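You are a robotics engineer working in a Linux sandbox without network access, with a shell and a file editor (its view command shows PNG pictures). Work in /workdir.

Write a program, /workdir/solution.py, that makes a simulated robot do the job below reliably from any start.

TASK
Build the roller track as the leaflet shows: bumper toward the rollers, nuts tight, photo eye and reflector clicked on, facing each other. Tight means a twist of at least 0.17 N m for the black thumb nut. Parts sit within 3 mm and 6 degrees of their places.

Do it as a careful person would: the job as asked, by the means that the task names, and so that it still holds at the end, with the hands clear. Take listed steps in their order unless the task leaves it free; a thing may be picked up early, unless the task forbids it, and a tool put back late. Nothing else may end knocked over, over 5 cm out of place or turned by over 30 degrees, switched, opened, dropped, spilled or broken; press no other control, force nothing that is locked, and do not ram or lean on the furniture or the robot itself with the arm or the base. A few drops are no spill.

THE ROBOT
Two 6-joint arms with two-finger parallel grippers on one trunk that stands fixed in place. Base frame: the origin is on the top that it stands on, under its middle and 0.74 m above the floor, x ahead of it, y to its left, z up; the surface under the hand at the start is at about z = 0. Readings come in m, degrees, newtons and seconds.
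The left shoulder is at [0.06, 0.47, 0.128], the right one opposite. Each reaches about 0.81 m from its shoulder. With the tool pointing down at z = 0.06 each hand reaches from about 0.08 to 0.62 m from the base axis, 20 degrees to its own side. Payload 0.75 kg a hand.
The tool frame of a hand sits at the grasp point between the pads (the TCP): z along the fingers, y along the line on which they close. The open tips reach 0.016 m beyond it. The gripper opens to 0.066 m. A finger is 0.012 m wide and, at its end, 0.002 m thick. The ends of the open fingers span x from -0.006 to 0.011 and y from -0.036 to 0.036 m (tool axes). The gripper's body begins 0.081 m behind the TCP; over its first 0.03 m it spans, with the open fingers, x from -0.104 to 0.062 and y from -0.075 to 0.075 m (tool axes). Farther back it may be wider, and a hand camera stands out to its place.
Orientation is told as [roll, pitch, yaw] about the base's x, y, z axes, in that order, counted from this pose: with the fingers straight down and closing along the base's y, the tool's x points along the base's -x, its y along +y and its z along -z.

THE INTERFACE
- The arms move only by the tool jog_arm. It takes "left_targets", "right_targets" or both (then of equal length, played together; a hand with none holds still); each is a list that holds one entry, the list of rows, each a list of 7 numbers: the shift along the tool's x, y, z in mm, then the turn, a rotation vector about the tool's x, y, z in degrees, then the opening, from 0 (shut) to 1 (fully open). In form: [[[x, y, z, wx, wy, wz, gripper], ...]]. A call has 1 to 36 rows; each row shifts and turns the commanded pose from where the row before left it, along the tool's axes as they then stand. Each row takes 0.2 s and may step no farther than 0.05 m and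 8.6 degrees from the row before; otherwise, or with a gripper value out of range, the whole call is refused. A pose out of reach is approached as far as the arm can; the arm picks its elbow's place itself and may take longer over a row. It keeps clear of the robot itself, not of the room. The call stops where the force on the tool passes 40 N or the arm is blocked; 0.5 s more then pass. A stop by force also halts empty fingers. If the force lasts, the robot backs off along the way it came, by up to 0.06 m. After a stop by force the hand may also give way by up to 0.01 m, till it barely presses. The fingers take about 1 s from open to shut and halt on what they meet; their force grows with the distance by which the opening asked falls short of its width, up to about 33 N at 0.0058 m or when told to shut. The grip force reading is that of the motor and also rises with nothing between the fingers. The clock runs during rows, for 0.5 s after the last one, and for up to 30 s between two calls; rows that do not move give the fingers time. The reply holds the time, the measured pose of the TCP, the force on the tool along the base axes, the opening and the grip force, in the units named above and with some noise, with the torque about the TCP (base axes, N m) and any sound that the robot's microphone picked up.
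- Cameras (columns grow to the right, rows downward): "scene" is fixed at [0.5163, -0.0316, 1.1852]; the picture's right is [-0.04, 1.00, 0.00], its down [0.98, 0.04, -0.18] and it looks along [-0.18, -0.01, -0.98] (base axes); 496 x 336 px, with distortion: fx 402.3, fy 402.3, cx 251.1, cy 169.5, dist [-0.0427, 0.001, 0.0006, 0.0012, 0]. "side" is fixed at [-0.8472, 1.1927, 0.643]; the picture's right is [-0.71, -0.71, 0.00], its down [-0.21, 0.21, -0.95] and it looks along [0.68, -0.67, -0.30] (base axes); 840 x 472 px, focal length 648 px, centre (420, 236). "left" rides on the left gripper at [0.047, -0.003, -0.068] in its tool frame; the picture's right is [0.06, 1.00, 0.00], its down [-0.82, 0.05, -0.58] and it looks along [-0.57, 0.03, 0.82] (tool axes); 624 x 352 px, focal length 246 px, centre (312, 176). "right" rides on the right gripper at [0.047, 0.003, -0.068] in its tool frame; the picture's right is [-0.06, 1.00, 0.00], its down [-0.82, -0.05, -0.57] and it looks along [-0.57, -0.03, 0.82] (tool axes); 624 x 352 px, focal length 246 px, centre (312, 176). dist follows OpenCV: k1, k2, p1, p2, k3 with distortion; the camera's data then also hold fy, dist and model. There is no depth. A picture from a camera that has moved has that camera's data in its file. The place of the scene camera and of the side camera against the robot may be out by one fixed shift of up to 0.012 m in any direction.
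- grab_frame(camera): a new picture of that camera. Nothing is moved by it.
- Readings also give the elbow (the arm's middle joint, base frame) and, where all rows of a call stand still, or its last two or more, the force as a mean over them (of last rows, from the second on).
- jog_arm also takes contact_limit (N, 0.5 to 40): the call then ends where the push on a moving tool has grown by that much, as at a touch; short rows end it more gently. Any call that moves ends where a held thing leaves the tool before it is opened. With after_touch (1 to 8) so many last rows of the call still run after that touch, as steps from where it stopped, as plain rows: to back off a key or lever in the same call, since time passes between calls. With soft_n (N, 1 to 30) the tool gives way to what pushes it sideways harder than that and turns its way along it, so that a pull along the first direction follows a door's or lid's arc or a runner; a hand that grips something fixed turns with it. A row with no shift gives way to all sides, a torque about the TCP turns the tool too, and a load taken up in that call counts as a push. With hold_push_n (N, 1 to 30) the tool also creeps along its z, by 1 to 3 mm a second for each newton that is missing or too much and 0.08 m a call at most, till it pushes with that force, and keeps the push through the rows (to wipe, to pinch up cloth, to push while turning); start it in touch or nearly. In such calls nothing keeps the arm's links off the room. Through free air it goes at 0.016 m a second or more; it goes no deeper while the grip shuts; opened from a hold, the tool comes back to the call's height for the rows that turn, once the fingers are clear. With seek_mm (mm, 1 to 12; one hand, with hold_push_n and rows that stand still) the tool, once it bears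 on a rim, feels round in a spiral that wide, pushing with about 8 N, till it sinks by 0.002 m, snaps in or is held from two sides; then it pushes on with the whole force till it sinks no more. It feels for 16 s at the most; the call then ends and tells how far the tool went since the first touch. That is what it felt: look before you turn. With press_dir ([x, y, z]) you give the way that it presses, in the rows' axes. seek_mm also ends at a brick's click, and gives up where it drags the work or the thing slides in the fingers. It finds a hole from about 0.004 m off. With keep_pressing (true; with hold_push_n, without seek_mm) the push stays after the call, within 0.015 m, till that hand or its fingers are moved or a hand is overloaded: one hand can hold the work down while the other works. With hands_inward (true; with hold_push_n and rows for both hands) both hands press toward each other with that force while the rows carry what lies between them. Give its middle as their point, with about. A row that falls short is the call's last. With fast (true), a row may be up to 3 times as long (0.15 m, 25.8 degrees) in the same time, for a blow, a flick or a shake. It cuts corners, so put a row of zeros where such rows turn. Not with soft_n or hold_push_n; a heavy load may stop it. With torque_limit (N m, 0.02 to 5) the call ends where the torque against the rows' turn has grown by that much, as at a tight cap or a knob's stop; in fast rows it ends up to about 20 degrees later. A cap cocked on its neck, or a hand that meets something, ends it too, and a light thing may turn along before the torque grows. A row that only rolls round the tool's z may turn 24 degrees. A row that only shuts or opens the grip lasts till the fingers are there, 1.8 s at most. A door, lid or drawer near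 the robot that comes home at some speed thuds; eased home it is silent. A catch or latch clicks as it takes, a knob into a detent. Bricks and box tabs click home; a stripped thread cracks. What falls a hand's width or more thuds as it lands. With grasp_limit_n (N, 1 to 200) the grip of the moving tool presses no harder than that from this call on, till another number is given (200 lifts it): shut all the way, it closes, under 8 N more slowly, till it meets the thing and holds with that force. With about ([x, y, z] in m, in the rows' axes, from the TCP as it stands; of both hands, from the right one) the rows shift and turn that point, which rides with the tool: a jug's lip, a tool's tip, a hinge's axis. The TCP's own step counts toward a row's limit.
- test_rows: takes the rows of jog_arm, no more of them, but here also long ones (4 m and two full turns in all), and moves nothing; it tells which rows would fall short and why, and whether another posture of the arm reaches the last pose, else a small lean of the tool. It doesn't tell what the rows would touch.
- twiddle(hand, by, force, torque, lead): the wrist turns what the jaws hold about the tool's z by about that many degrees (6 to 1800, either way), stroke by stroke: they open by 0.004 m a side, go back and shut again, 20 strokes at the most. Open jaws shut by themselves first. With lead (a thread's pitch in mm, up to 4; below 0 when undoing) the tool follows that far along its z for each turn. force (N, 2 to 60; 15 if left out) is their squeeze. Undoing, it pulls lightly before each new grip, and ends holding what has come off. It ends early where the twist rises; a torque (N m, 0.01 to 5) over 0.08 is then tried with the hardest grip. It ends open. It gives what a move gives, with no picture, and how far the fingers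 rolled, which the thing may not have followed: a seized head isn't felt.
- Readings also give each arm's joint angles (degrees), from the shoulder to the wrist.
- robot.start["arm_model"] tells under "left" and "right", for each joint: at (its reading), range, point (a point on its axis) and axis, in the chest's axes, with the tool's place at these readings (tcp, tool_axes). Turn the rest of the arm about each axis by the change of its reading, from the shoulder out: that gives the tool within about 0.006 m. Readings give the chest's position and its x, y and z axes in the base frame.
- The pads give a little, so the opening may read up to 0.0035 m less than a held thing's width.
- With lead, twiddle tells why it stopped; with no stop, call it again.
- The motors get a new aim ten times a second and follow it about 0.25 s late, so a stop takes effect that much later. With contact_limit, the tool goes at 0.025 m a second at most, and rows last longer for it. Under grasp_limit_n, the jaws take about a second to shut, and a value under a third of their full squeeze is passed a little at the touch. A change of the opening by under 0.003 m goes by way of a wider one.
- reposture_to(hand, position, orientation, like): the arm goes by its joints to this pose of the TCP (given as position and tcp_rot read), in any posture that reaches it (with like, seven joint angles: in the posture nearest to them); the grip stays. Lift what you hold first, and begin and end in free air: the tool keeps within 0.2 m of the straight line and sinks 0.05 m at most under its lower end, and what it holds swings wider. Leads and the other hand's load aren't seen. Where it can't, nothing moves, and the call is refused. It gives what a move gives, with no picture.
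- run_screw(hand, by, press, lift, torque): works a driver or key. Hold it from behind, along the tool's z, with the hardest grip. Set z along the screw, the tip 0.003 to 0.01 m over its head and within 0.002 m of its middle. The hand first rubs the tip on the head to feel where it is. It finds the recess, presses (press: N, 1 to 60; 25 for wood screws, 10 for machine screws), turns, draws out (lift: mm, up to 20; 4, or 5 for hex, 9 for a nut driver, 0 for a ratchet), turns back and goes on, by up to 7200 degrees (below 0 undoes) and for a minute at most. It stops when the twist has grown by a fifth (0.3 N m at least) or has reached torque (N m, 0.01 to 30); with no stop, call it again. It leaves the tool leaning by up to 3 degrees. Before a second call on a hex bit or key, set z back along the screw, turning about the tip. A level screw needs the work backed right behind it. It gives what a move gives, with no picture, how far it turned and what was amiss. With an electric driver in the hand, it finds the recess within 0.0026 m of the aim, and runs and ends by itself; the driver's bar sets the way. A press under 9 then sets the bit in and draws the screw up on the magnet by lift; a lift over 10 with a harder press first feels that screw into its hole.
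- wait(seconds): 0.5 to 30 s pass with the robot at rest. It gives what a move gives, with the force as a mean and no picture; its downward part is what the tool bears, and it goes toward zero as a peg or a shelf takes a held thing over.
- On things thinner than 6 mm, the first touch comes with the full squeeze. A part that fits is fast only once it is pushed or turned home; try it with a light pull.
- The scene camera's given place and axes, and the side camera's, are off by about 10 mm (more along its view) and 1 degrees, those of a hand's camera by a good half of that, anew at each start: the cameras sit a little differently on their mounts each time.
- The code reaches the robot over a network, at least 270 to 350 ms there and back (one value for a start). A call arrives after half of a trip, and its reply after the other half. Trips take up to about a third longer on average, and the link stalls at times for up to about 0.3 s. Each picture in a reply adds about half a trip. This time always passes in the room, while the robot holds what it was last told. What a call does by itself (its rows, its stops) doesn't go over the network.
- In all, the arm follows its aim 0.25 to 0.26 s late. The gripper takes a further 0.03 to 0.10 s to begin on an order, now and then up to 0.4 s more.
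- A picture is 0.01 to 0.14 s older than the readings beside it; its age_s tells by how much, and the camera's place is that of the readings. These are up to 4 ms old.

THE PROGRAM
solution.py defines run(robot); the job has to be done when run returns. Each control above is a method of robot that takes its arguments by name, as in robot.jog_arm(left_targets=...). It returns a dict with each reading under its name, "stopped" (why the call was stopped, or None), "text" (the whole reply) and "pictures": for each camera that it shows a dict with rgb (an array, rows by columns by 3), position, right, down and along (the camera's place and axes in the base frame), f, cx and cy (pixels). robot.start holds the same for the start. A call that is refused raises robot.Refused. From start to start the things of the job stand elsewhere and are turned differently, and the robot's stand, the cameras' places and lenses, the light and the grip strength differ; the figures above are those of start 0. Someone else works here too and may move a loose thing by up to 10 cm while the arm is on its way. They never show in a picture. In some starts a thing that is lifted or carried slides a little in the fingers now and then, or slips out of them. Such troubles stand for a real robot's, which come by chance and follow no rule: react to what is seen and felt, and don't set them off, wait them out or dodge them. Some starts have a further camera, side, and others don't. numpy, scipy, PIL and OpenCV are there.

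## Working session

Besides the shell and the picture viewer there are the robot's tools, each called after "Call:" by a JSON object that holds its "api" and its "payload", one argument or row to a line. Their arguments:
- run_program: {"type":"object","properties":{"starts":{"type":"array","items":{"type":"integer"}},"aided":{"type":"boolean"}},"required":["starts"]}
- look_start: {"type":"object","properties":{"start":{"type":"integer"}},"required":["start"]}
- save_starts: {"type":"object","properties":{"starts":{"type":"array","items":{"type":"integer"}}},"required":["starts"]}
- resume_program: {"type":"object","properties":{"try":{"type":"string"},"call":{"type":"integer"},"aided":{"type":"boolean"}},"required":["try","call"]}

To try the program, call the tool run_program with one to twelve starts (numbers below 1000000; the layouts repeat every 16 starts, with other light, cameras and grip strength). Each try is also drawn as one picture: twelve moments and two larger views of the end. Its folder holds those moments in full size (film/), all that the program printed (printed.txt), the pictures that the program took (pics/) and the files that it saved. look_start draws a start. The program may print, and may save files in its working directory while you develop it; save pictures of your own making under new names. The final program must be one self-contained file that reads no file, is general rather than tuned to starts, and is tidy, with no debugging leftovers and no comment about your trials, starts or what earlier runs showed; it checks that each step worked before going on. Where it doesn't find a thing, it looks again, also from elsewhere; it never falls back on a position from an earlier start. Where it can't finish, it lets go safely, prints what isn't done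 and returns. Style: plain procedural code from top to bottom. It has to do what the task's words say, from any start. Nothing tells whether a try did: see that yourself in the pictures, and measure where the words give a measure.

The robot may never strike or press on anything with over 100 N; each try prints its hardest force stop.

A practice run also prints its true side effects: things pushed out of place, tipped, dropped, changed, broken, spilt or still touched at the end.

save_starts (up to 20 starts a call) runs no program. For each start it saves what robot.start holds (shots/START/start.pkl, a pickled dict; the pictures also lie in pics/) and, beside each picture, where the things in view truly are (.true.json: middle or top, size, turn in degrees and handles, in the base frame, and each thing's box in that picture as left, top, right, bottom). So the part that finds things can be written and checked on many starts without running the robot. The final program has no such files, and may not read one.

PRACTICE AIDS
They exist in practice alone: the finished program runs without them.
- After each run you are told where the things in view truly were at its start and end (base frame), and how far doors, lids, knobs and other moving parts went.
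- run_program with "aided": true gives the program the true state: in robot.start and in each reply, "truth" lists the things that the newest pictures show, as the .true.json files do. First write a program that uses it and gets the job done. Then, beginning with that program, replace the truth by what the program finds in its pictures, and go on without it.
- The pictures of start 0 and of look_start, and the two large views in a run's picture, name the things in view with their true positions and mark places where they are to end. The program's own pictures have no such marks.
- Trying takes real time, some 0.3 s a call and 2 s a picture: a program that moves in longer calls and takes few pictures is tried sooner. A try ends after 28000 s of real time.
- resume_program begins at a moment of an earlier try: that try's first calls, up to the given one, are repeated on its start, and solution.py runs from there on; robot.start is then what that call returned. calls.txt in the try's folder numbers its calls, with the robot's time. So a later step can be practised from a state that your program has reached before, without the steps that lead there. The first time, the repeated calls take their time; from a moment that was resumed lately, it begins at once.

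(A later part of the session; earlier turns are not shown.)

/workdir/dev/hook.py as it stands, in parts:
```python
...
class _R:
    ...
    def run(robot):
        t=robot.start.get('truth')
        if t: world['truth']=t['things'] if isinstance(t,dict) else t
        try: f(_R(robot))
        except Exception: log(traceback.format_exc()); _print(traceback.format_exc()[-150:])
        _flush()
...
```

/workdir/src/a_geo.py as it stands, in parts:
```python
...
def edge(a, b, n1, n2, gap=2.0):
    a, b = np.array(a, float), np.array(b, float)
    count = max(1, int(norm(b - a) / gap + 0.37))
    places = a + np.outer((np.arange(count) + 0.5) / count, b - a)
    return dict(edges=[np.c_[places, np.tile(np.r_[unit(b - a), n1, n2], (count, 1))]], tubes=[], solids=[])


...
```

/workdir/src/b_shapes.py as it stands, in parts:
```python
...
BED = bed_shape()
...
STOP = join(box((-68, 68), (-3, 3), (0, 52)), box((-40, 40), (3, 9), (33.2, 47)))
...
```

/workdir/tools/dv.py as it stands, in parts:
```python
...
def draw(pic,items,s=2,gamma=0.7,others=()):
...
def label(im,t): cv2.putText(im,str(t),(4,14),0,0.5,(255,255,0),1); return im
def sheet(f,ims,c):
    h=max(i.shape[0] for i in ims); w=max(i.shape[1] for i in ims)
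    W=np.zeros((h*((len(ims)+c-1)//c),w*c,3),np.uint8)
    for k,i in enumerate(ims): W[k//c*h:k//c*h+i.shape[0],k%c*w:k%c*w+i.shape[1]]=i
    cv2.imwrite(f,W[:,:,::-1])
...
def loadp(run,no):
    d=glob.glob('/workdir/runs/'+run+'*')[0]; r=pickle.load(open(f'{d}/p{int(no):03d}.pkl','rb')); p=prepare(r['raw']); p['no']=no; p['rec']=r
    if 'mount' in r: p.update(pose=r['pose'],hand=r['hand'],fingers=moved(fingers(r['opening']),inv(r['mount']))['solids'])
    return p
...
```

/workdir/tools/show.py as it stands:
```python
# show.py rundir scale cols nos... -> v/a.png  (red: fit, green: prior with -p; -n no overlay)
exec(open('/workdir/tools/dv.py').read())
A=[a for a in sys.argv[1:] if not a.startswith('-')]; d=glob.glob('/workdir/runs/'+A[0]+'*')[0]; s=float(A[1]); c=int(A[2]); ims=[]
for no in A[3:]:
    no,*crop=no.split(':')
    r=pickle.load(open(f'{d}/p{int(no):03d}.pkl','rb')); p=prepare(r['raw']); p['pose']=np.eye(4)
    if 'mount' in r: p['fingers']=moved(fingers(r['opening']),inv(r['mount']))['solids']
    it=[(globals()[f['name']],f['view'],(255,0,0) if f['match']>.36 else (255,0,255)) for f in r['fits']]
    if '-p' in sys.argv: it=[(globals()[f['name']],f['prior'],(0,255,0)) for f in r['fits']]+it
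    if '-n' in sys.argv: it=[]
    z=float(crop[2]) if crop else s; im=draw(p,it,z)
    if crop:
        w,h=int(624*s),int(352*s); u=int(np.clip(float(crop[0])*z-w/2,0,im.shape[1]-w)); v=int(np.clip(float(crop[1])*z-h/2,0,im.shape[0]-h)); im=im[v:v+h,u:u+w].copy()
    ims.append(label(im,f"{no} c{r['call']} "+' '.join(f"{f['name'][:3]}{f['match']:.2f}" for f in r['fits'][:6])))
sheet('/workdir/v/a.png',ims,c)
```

```bash
cd /workdir && python tools/show.py 021_start59 0.8 4 179:312:110:5 180:312:150:3.5 184:312:60:5 186:312:150:3.5 192:312:150:3.5 201:312:130:5 202:312:150:3.5 206:312:90:5 207:312:110:4 208:312:110:4 209:312:110:4 210:312:110:4 -n; sed -n '/===== tighten the nut/,$p' runs/021_start59/log.txt | cut -c1-190 | head -40
```

```text
[680 1430s] ===== tighten the nut cpu 113
[680 1430s] STROKES right -150 150
[682 1437s]   p207 BED m0.39 n1113 [-0.51  0.39 -0.23 -0.03  0.02 -0.02] sd [0.3 0.4 0.6 0.2 0.3 0.1] 0.0s
[682 1437s]   p207 NUT m0.50 n87 [-0.28  0.57  0.74 -0.02 -0.05  0.  ] sd [ 0.5  0.4  0.8  2.2  1.8 82.5] 0.0s
[682 1437s] NUT True [-0.36 -0.53  5.18]
[684 1439s]   hold_at True [-3.7 -0.3 32.4] [-0.5  0.7 -0. ] [ 0.2 -0.1 -1.3]
[686 1447s] ROLLED 0.02 21.6 [-0.01 -0.48  2.66]
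[689 1452s]   p208 BED m0.39 n1050 [-0.12 -0.22 -0.17 -0.01  0.01 -0.05] sd [0.3 0.4 1.1 0.2 0.5 0.2] 0.1s
[689 1452s]   p208 NUT m0.46 n91 [-0.52 -0.1  -0.02  0.26  0.12  0.01] sd [ 0.3  0.5  0.5  1.6  1.5 63. ] 0.0s
[689 1452s] NUT True [-0.52 -0.1   5.16]
[692 1455s]   hold_at True [ 0.1  0.9 -1.2] [0.9 0.4 1.4] [ 1.   0.2 -0.7] [-0.1  0.3  0.6]
[694 1461s] ROLLED 0.01 23.099999999999998 [-0.45 -0.04  6.84]
[697 1466s]   p209 BED m0.40 n1084 [ 0.12 -0.1  -0.06 -0.02 -0.   -0.01] sd [0.3 0.4 1.  0.2 0.5 0.2] 0.1s
[697 1466s]   p209 NUT m0.44 n91 [-0.37 -0.01 -0.39  0.03  0.12  0.01] sd [ 0.3  0.5  0.6  2.1  1.7 46.4] 0.0s
[697 1466s] NUT True [-0.37 -0.01  4.77]
[699 1468s]   hold_at True [1.  2.7 3.2] [-0.3  1.1  0.1] [-0.6 -0.2  0.2]
[701 1476s] ROLLED 0.05 23.099999999999998 [ 0.09 -0.29  4.48]
[704 1480s]   p210 BED m0.39 n1050 [ 0.01 -0.16 -0.07 -0.01  0.   -0.  ] sd [0.3 0.4 1.  0.2 0.5 0.2] 0.1s
[704 1480s]   p210 NUT m0.45 n90 [-0.45  0.04 -1.03 -0.04  0.17  0.  ] sd [ 0.3  0.5  0.6  1.7  1.6 51.1] 0.0s
[704 1480s] NUT True [-0.45  0.04  3.74]
[707 1484s]   hold_at True [ 0.6 -0.2  1.8] [1.3 0.3 0.4] [0.5 0.5 0.2] [0.2 0.2 0.2]
[709 1490s] ROLLED 0.08 21.8 [ 0.41 -0.21  4.02]
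[712 1495s]   p211 BED m0.41 n1038 [-0.06  0.18 -0.05 -0.02  0.    0.01] sd [0.3 0.4 1.1 0.2 0.6 0.2] 0.0s
[712 1495s]   p211 NUT m0.44 n90 [-0.4  -0.04 -0.84  0.1   0.09 -0.  ] sd [ 0.3  0.4  0.5  1.5  1.7 94.7] 0.0s
[712 1495s] NUT True [-0.4  -0.04  2.9 ]
[717 1501s]   hold_at False [-1.1 -0.6  1.7] [-0.1 -1.2 -0.5] [1.8 1.  3. ] [-1.4 -0.2 -1.5] [0.8 0.8 2.4] [0.6 0.4 2.1]
[719 1506s] ROLLED 0.02 23.400000000000002 [-1.13 -0.32  2.97]
[722 1511s]   p212 BED m0.39 n1025 [-0.18 -0.19 -0.06 -0.01  0.01 -0.02] sd [0.3 0.3 0.7 0.2 0.4 0.1] 0.1s
[722 1511s]   p212 NUT m0.41 n89 [-0.62 -0.01 -0.9   0.09  0.15 -0.  ] sd [ 0.4  0.5  0.5  1.5  1.8 88.6] 0.0s
[722 1511s] NUT True [-0.62 -0.01  2.  ]
[723 1512s]   hold_at True [-1.5  0.3 -0.5] [-0.1 -0.4 -0.4]
[725 1520s] ROLLED 0.02 21.6 [-1.98  0.24  2.21]
[728 1525s]   p213 BED m0.39 n1056 [-0.04  0.15 -0.05 -0.    0.    0.01] sd [0.3 0.3 0.8 0.2 0.4 0.2] 0.0s
[728 1525s]   p213 NUT m0.38 n87 [-0.58  0.13 -0.47  0.15  0.09  0.01] sd [ 0.3  0.5  0.6  2.1  1.8 41.3] 0.0s
[728 1525s] NUT True [-0.58  0.13  1.54]
[731 1528s]   hold_at True [0.2 1.1 0.9] [-1.  -0.9 -1.4] [0.2 0.9 1.4] [-0.2  0.3 -0.3]
[733 1534s] ROLLED 0.08 23.099999999999998 [-0.29 -0.34  0.53]
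[736 1539s]   p214 BED m0.40 n1025 [ 0.04  0.02 -0.04 -0.01 -0.   -0.01] sd [0.3 0.3 0.8 0.2 0.4 0.2] 0.1s
[736 1539s]   p214 NUT m0.39 n82 [-0.48  0.   -1.    0.07  0.17  0.02] sd [ 0.4  0.5  0.6  1.9  1.9 24.2] 0.0s
[736 1539s] NUT True [-0.48  0.    0.53]
```

View /workdir/v/a.png

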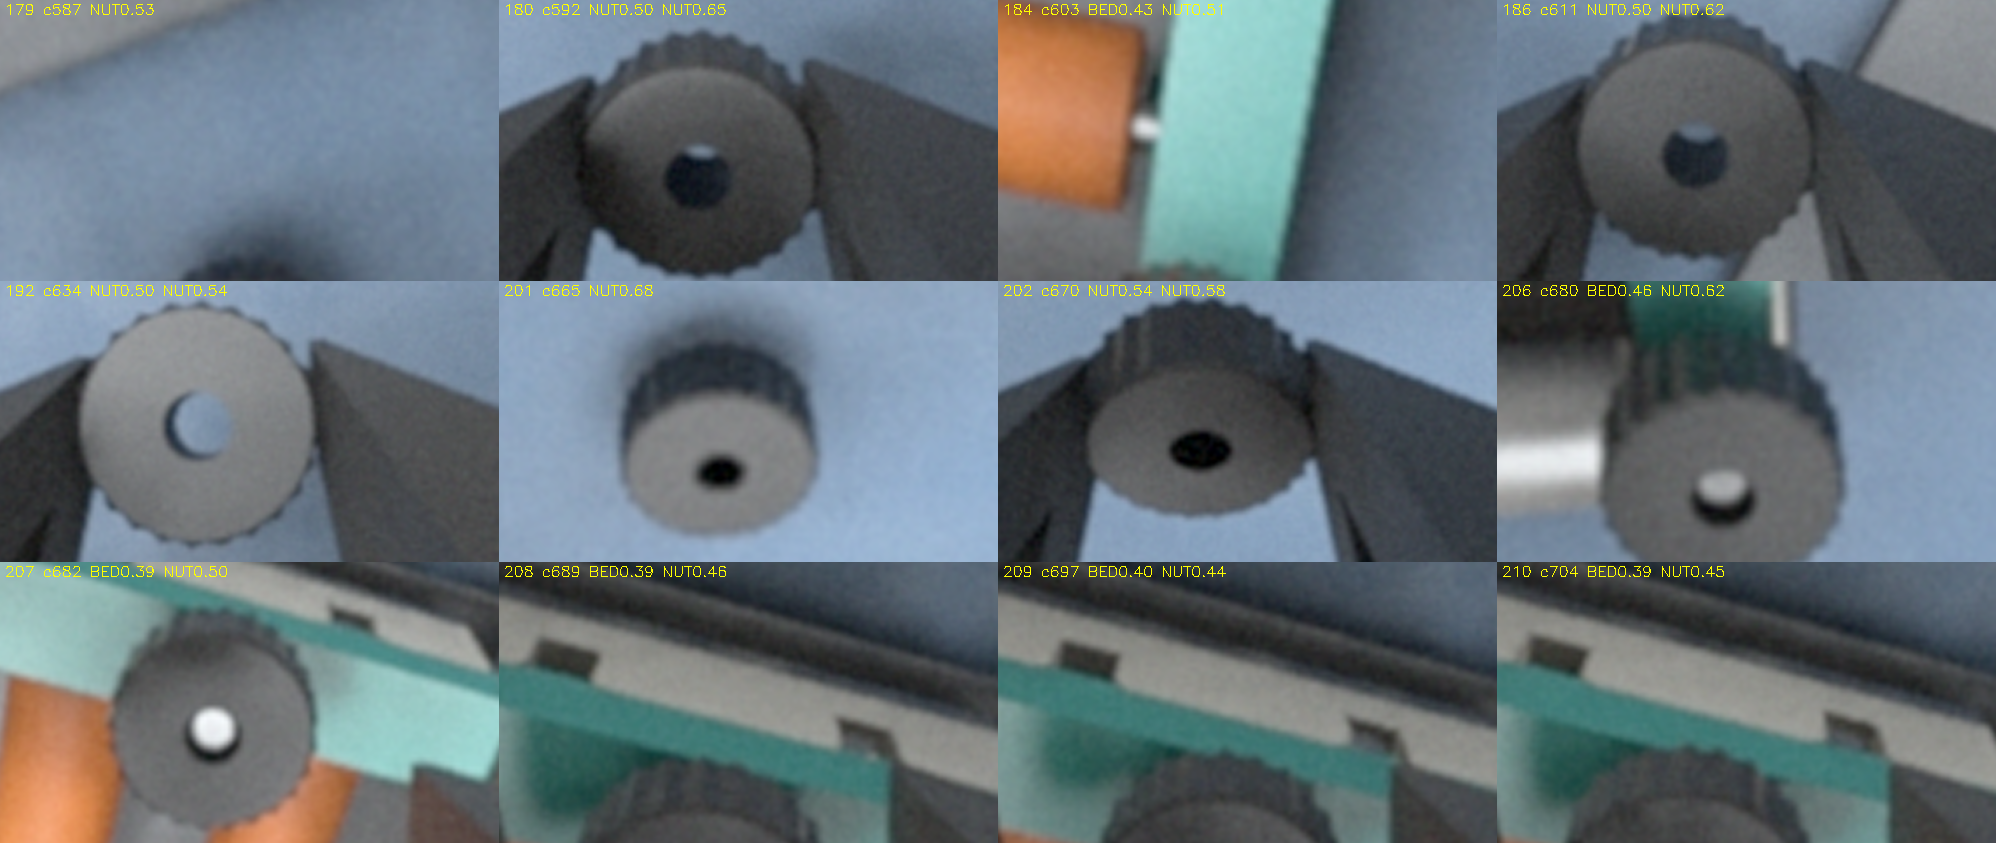

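```bash
cd /workdir
sed -n '/===== fit the end stop/,/===== fit the rail/p' runs/021_start59/log.txt | cut -c1-150 | grep -v BED; python tools/show.py 021_start59 1.05 3 158 160 162 164 166 207
```

```text
[504 1093s] ===== fit the end stop cpu 81
[504 1093s] PLAN end stop left 3.3680817771032547 True False [417.86 218.02  34.04] lean 29.744649662755204 x -39.77128129209966
[508 1107s]   p156 STOP m0.83 n195 [-0.75  0.51  2.51  1.7  -0.2  -0.05] sd [2.1 1.3 2.1 1.5 2.9 0.1] 0.0s
[508 1107s] hold 0.0 28
[509 1109s]   hold_at True [ 1.3  0.7 -0.5]
[510 1111s] at grip [-0.73 -0.16  1.14  0.27 -0.04 -0.08]
[511 1112s] closed 11.2 12
[513 1114s]   p157 STOP m0.80 n151 [ 0.71  0.09 -1.54 -0.35 -0.84  0.1 ] sd [1.  0.9 1.  1.  1.4 0.1] 0.0s
[517 1133s]   p158 STOP m0.71 n152 [ 0.18 -0.18 -0.34 -0.07 -0.82  0.19] sd [1.2 1.  1.3 1.1 1.5 0.1] 0.0s
[520 1141s]   p159 STOP m0.62 n139 [-1.73 -1.76 -0.57 -2.03  0.51 -0.  ] sd [3.3 1.3 2.3 1.6 4.2 0.3] 0.1s
[521 1143s]   hold_at True [ 0.6 -0.3 -0.8]
[522 1145s] at grip [ 0.95  0.54 -0.16 -0.27  0.1  -0.03]
[523 1146s] closed 11.2 12
[528 1157s]   p160 STOP m0.55 n170 [-1.28  0.9   0.61  1.15  1.84 -0.03] sd [0.9 0.3 0.9 0.3 1.1 0.2] 0.0s
[528 1157s]   p160 STOP m0.59 n159 [ 3.61 -1.55 -6.67 -0.22 -3.4   0.92] sd [1.2 1.1 1.2 1.4 1.5 0.2] 0.1s
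[528 1157s] place 0.16722680555155525 28 lean 33.59733527356875
[530 1162s]   p161 STOP m0.58 n174 [ 0.69  0.37  0.1   0.35 -0.08 -0.18] sd [0.9 0.5 0.8 0.6 1.6 0.2] 0.0s
[531 1162s]   p162 STOP m0.60 n173 [-0.08  0.09 -0.03  0.1   0.21 -0.03] sd [0.9 0.5 0.8 0.6 1.6 0.2] 0.0s
[533 1165s]   p163 STOP m0.58 n173 [-1.5   0.85  0.95  0.82  0.84 -0.08] sd [1.  0.4 1.  0.4 1.2 0.2] 0.0s
[536 1168s]   hold_at True [-3.2  2.3  2.6] [ 0.8  0.3 -0.2] [ 0.8  0.5 -0.5] [ 0.2 -0.3  0.1]
[536 1168s] hover True [ 0.26  0.17 37.11  0.32  0.17 37.09]
[538 1170s]   p164 STOP m0.61 n172 [-0.   -0.08 -0.06 -0.06 -0.03  0.04] sd [0.9 0.3 0.9 0.3 1.2 0.1] 0.0s
[538 1170s] down [ 0.52 -0.59 26.43  0.37 -0.59 26.5 ]
[539 1173s] seated 2 [0.63 1.08 3.03 0.99 1.08 2.99] [ 3.1  0.8 10.4]
[542 1176s]   p165 STOP m0.57 n171 [ 1.14 -0.81  0.67 -0.39  0.06  0.46] sd [4.  1.5 3.4 1.8 4.9 0.3] 0.0s
[542 1176s] result [1.35 1.15 0.75 0.27 1.14 0.6 ] [-0.39  0.06  0.46]
[542 1176s] CHECKPOINT 12
[542 1176s] ===== fit the rail cpu 83
```

View /workdir/v/a.png

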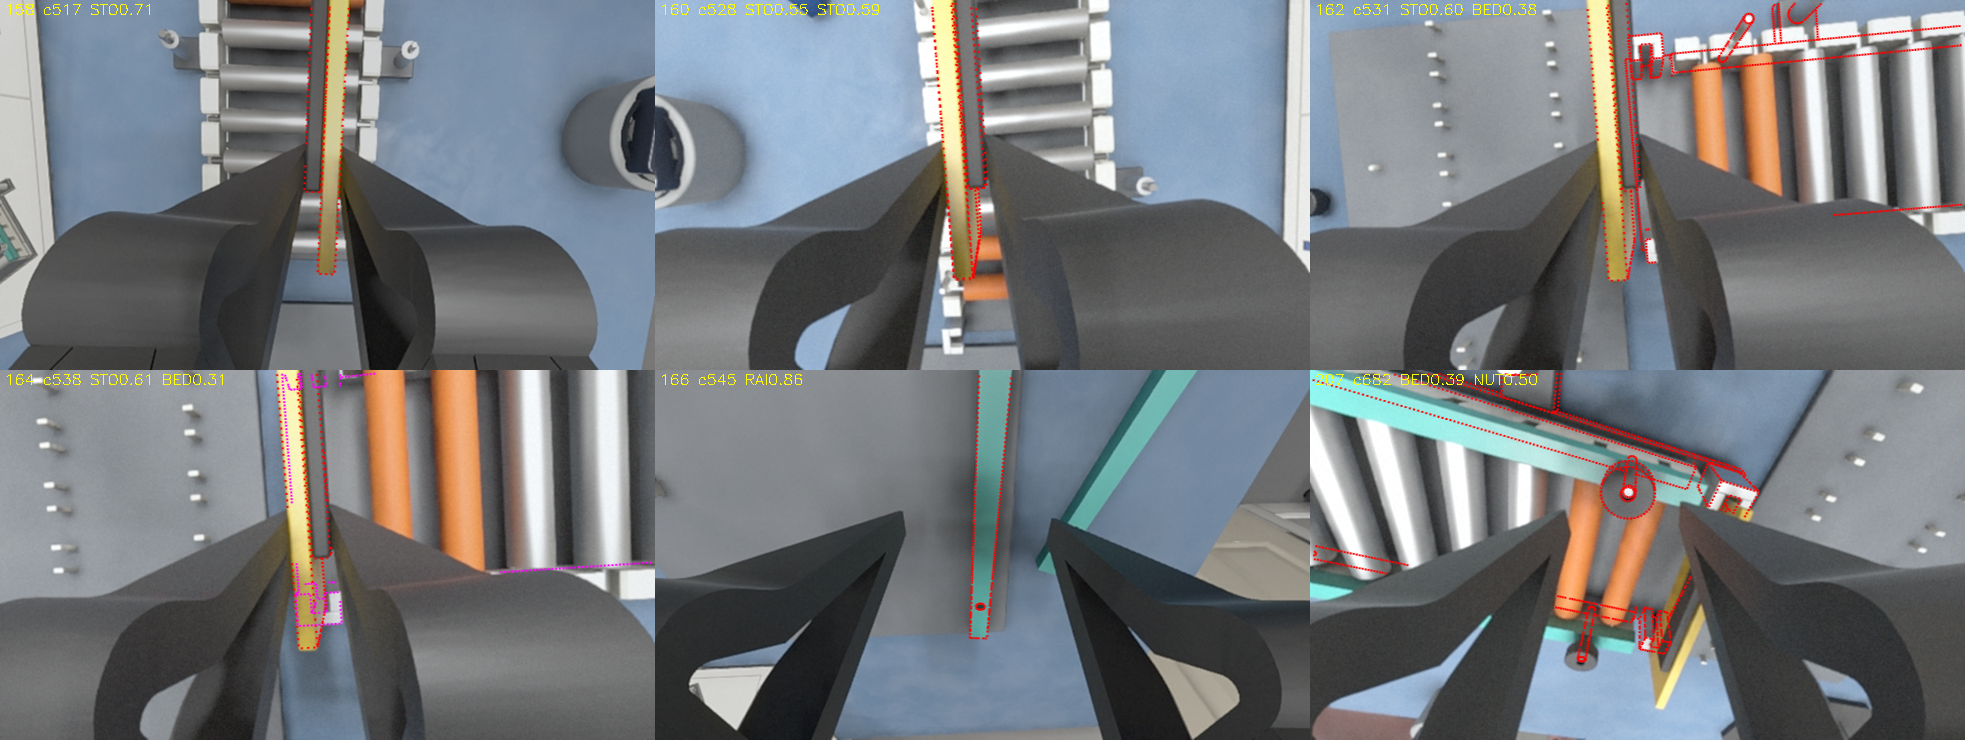

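```bash
cd /workdir && python - <<'E'
exec(open('tools/dv.py').read())
ims=[]
for no,k in ((158,0),(159,0),(160,0),(160,1),(164,0),(165,-1)):
    p=loadp('021_start59',no); f=[f for f in p['rec']['fits'] if f['name']=='STOP'][k]; p['pose']=np.eye(4)
    im=draw(p,[(STOP,f['view'])],3.2,0.9); ims.append(label(im[:960,840:1170].copy(),f"{no} {f['match']:.2f}"))
sheet('v/a.png',ims,6)
E
```

```text
(no output)
```

View /workdir/v/a.png

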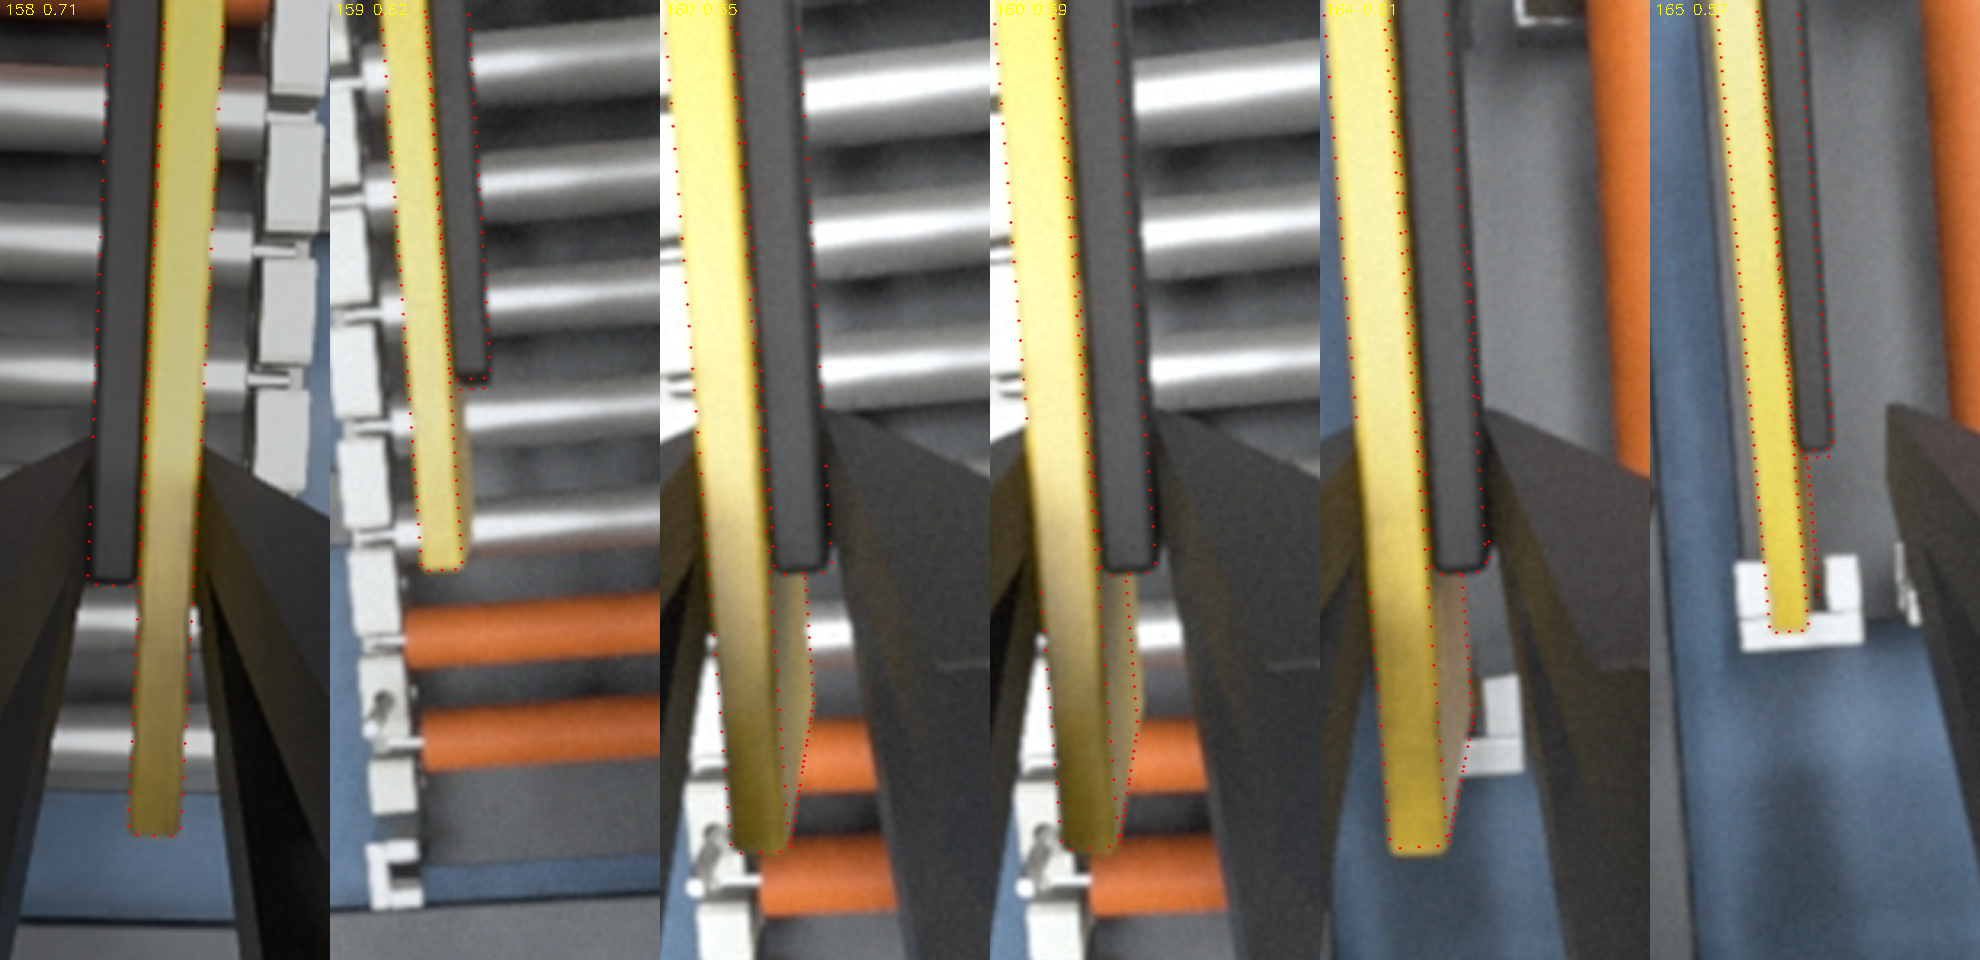

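```bash
cd /workdir && wc -l src/*
```

```text
  168 src/a_geo.py
   54 src/b_shapes.py
  227 src/c_see.py
  210 src/d_arm.py
  272 src/e_plan.py
   88 src/f_move.py
  371 src/g_find.py
  380 src/h_work.py
 1770 total
```

```bash
cd /workdir && cat src/a_geo.py src/b_shapes.py
```

```text
"""Builds the roller track: strips, rollers, end stop, guide rails, nuts, photo eye and reflector.

Lengths are in mm and poses are 4 x 4 matrices. The readings of the arms are degrees off, so every
grip and every fit is aimed by matching the edges of a model of the part to a hand camera's picture.
"""
import functools

import cv2
import numpy as np
from scipy.spatial import ConvexHull
from scipy.spatial.transform import Rotation

cv2.setNumThreads(1)
X, Y, Z = np.eye(3)


# ---------------------------------------------------------------- poses

def pose(shift=(0, 0, 0), turn=(0, 0, 0)):
    """Pose from a shift and a rotation vector in degrees."""
    T = np.eye(4)
    T[:3, :3] = cv2.Rodrigues(np.radians(np.array(turn, float)))[0]
    T[:3, 3] = shift
    return T


def step(v):
    return pose(v[:3], v[3:])


def unstep(T):
    return np.r_[T[:3, 3], np.degrees(Rotation.from_matrix(T[:3, :3]).as_rotvec())]


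def frame(x, z, origin):
    """Pose with the given z axis, and with its x axis as near to x as can be."""
    z = unit(z)
    y = unit(np.cross(z, x))
    T = np.eye(4)
    T[:3] = np.c_[np.cross(y, z), y, z, origin]
    return T


def inv(T):
    return np.linalg.inv(T)


def adjoint(T):
    """Takes small steps from the frame of T to the frame that T is given in."""
    R = T[:3, :3]
    return np.block([[R, np.radians(np.cross(T[:3, 3], R.T).T)], [0 * R, R]])


def carry(T, points):
    return np.asarray(points, float) @ T[:3, :3].T + T[:3, 3]


def norm(v):
    return np.sqrt(np.einsum('...i,...i', v, v))


def unit(v):
    return np.asarray(v, float) / (norm(v)[..., None] + 1e-12)


def angle(a, b):
    return np.degrees(np.arccos(np.clip(unit(a) @ unit(b), -1, 1)))


def heading(v):
    return np.degrees(np.arctan2(v[1], v[0]))


def shifted(T, by):
    return pose(by) @ T


def turned(T, turn, about):
    return pose(about, turn) @ pose(-np.asarray(about, float)) @ T


def spin(axis, degrees):
    return pose(turn=np.asarray(axis) * degrees)


def loose(T, about, mm, degrees):
    """A spread for track: likely shifts along and turns about the axes of the frame that T is given in."""
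    sizes = np.diag(np.r_[np.ones(3) * mm, np.ones(3) * degrees])
    return adjoint(inv(T) @ pose(carry(T, about))) @ sizes


# ---------------------------------------------------------------- shapes
# A shape holds points on its edges (place, tangent and the normals of the two faces that meet there),
# tubes, whose outline depends on the view, and convex solids, which hide what lies behind them.

def solid(corners):
    """Its first point is its middle, and the second the corner farthest from there."""
    middle = np.mean(corners, axis=0)
    corners = np.array([middle, *sorted(corners, key=lambda corner: -norm(corner - middle))])
    planes = np.unique(ConvexHull(corners).equations.round(4), axis=0)
    return dict(edges=[], tubes=[], solids=[(corners, planes)])


def edge(a, b, n1, n2, gap=2.0):
    a, b = np.array(a, float), np.array(b, float)
    count = max(1, int(norm(b - a) / gap + 0.37))
    places = a + np.outer((np.arange(count) + 0.5) / count, b - a)
    return dict(edges=[np.c_[places, np.tile(np.r_[unit(b - a), n1, n2], (count, 1))]], tubes=[], solids=[])


def join(*shapes):
    return {key: [item for shape in shapes for item in shape[key]] for key in ('edges', 'tubes', 'solids')}


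def moved(shape, T):
    R = T[:3, :3]
    return dict(edges=[np.c_[carry(T, e[:, :3]), (e[:, 3:].reshape(-1, 3) @ R.T).reshape(-1, 9)] for e in shape['edges']],
                tubes=[(carry(T, a), carry(T, b), r) for a, b, r in shape['tubes']],
                solids=[(carry(T, corners), planes @ inv(T)) for corners, planes in shape['solids']])


def prism(profile, y0, y1, foot=True):
    """Edges of a profile, given counterclockwise in x and z, drawn out along y."""
    points = [np.array([x, 0.0, z]) for x, z in profile]
    sides = list(zip(points, points[1:] + points[:1]))
    normals = [unit(np.cross(Y, b - a)) for a, b in sides]
    pieces = []
    for i, (a, b) in enumerate(sides):
        if foot or normals[i][2] > -0.9:
            pieces += [edge(a + y * Y, b + y * Y, normals[i], side * Y) for y, side in ((y0, -1), (y1, 1))]
        if foot or min(normals[i][2], normals[i - 1][2]) > -0.9:
            pieces.append(edge(a + y0 * Y, a + y1 * Y, normals[i], normals[i - 1]))
    return join(*pieces)


def block(xs, ys, zs):
    return solid([(x, y, z) for x in xs for y in ys for z in zs])


def box(xs, ys, zs, foot=True):
    (x0, x1), (y0, y1), (z0, z1) = sorted(xs), sorted(ys), sorted(zs)
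    return join(prism([(x0, z0), (x1, z0), (x1, z1), (x0, z1)], y0, y1, foot), block(xs, ys, zs))


def ring(x, y, z, radius, up=1, outer=1):
    turn = np.linspace(0, 2 * np.pi, int(8 + 3.3 * radius), endpoint=False)
    out = np.c_[np.cos(turn), np.sin(turn), 0 * turn]
    points = np.c_[[x, y, z] + radius * out, np.cross(Z, out), np.tile(up * Z, (len(out), 1)), out if outer else 0 * out]
    return dict(edges=[points], tubes=[], solids=[])


def cylinder(x, y, radius, z0, z1, foot=True):
    turn = np.linspace(0, 2 * np.pi, 12, endpoint=False)
    body = solid([(x + radius * np.cos(t), y + radius * np.sin(t), z) for t in turn for z in (z0, z1)])
    body['tubes'] = [(np.array([x, y, z0], float), np.array([x, y, z1], float), radius)]
    return join(body, ring(x, y, z1, radius), *([ring(x, y, z0, radius, -1)] if foot else []))


def cloud(shape, gap=3.0):
    """Points on the surfaces of a shape's solids."""
    points = []
    for corners, _ in shape['solids']:
        for a, b, c in corners[ConvexHull(corners).simplices]:
            count = int(max(norm(b - a), norm(c - a), norm(c - b)) / gap) + 1
            u, v = np.mgrid[:count + 1, :count + 1].reshape(2, -1, 1) / count
            points.append((a + u * (b - a) + v * (c - a))[(u + v)[:, 0] < 1.001])
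    points = np.vstack(points)
    return points[np.unique((points * 1.3 / gap).round(), axis=0, return_index=True)[1]]


def fingers(opening):
    """The fingers and the gripper's front in the tool's frame."""
    blade = [(8.4, 0, 16), (-1.2, 0, 16), (8.4, 1.9, 16), (-1.2, 1.9, 16), (-32, 8.6, -68), (-32, 38, -68),
             (19.5, 25.6, -38.8), (18.5, 5.6, -38.8), (19.5, 38, -68), (18.5, 8.6, -68)]
    root = [(x, y, z) for x, z in ((15, -37), (22, -44), (26, -49), (27.5, -54), (27, -75), (15, -75)) for y in (6, 36)]
    return join(*(solid([(x, side * (opening / 2 + y), z) for x, y, z in part]) for part in (blade, root) for side in (-1, 1)))


def finger_edges(opening):
    lines = [((8.4, 0, 16), (-1.2, 0, 16), 0.8), ((-1.2, 0, 16), (-25.7, 6.8, -50.8), 2), ((8.4, 1.9, 16), (19.5, 25.6, -38.8), 2)]
    return join(*(edge(*[(x, side * (opening / 2 + y), z) for x, y, z in (a, b)], X, -Z, gap) for a, b, gap in lines for side in (-1, 1)))


def bed_shape():
    """The origin lies on the table amid the four studs, and x points to the end stop."""
    pieces = [box((-150, 176.7), (-75.3, 75.3), (0.3, 9.4))]
    for side in (-1, 1):
        post = [(151, 59), (158.3, 59), (158.3, 68.7), (165.5, 68.7), (165.5, 59), (172.8, 59), (172.8, 74.8), (151, 74.8)]
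        pieces += [box((-142.4, 142.4), (58 * side, 72 * side), (9.4, 18.1), False),
                   box((28, 56), (75.3 * side, 109 * side), (0.3, 9)),
                   cylinder(42, 97 * side, 7, 9, 36.7), cylinder(42, 97 * side, 3.75, 36.7, 45.5),
                   cylinder(-105, 65 * side, 2.7, 18, 66), cylinder(105, 65 * side, 2.7, 18, 66),
                   moved(prism([(x, y * side) for x, y in post[::side]], -42, -9.4), pose(turn=(-90, 0, 0))),
                   block((151, 158.3), (59 * side, 74.8 * side), (9, 42)), block((165.5, 172.8), (59 * side, 74.8 * side), (9, 42)),
                   block((158.3, 165.5), (68.7 * side, 74.8 * side), (9, 42))]
    return join(*pieces)


def strip_shape():
    notches = 35 * (np.arange(8) - 3.5)
    profile = [(-142.5, 0), (142.5, 0), (142.5, 20)]
    for x in notches[::-1]:
        profile += [(x + 5.5, 20), (x + 3.7, 18), (x + 3.7, 9), (x - 3.7, 9), (x - 3.7, 18), (x - 5.5, 20)]
    teeth = zip(np.r_[-142.5, notches + 3.7], np.r_[notches - 3.7, 142.5])
    return join(prism(profile + [(-142.5, 20)], -7, 7), block((-142.5, 142.5), (-7, 7), (0, 9)),
                *(solid([(x, y, z) for x, z in ((a, 9), (b, 9), (a, 18), (b, 18), (a + 1.8, 20), (b - 1.8, 20)) for y in (-7, 7)]) for a, b in teeth),
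                *(ring(x, 0, z, 3.3, up, 0) for x in (-105, 105) for z, up in ((0, -1), (20, 1))))


ALONG_X = pose(turn=(0, 90, 0))
BED = bed_shape()
STRIP = strip_shape()
RAIL = join(box((-142.5, 142.5), (-7, 7), (0, 12)), *(ring(x, 0, z, 3.3, up, 0) for x in (-105, 105) for z, up in ((0, -1), (12, 1))))
ROLLER = join(moved(cylinder(0, 0, 10, -54, 54), ALONG_X), *(moved(cylinder(0, 0, 3, 54, 69, False), pose(turn=(0, a, 0))) for a in (90, -90)))
STOP = join(box((-68, 68), (-3, 3), (0, 52)), box((-40, 40), (3, 9), (33.2, 47)))
NUT = join(cylinder(0, 0, 11.6, 4, 12.7), ring(0, 0, 12.7, 3.15, 1, 0), cylinder(0, 0, 8.7, 0, 4), ring(0, 0, 0, 3.15, -1, 0))
SOCKET = ring(0, 0, 0, 4.2, -1, 0)
EYE = join(box((-9.6, 9.6), (-12.7, 12.7), (0, 33.5)), SOCKET, moved(cylinder(0, 0, 6.7, 9.6, 13), pose((0, 0, 24.4)) @ ALONG_X))
REFLECTOR = join(box((-7.6, 7.6), (-14.6, 14.6), (0, 35.4)), SOCKET, box((7.6, 9.5), (-13.6, 13.6), (12.9, 35.2)))
LEAFLET = moved(box((0, 1.5), (-210, 210), (0, 300)), pose(turn=(0, 32, 0)))
BODY = join(block((-30, 30), (-79, 79), (-115, -74)), block((-35, 35), (-40, 40), (-215, -115)), block((30, 64), (-16, 16), (-112, -58)),
            solid([(x, y, z) for x, z in ((-30, -100), (-100, -82), (-135, -115), (-135, -160), (-30, -160)) for y in (-28, 28)]))
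```

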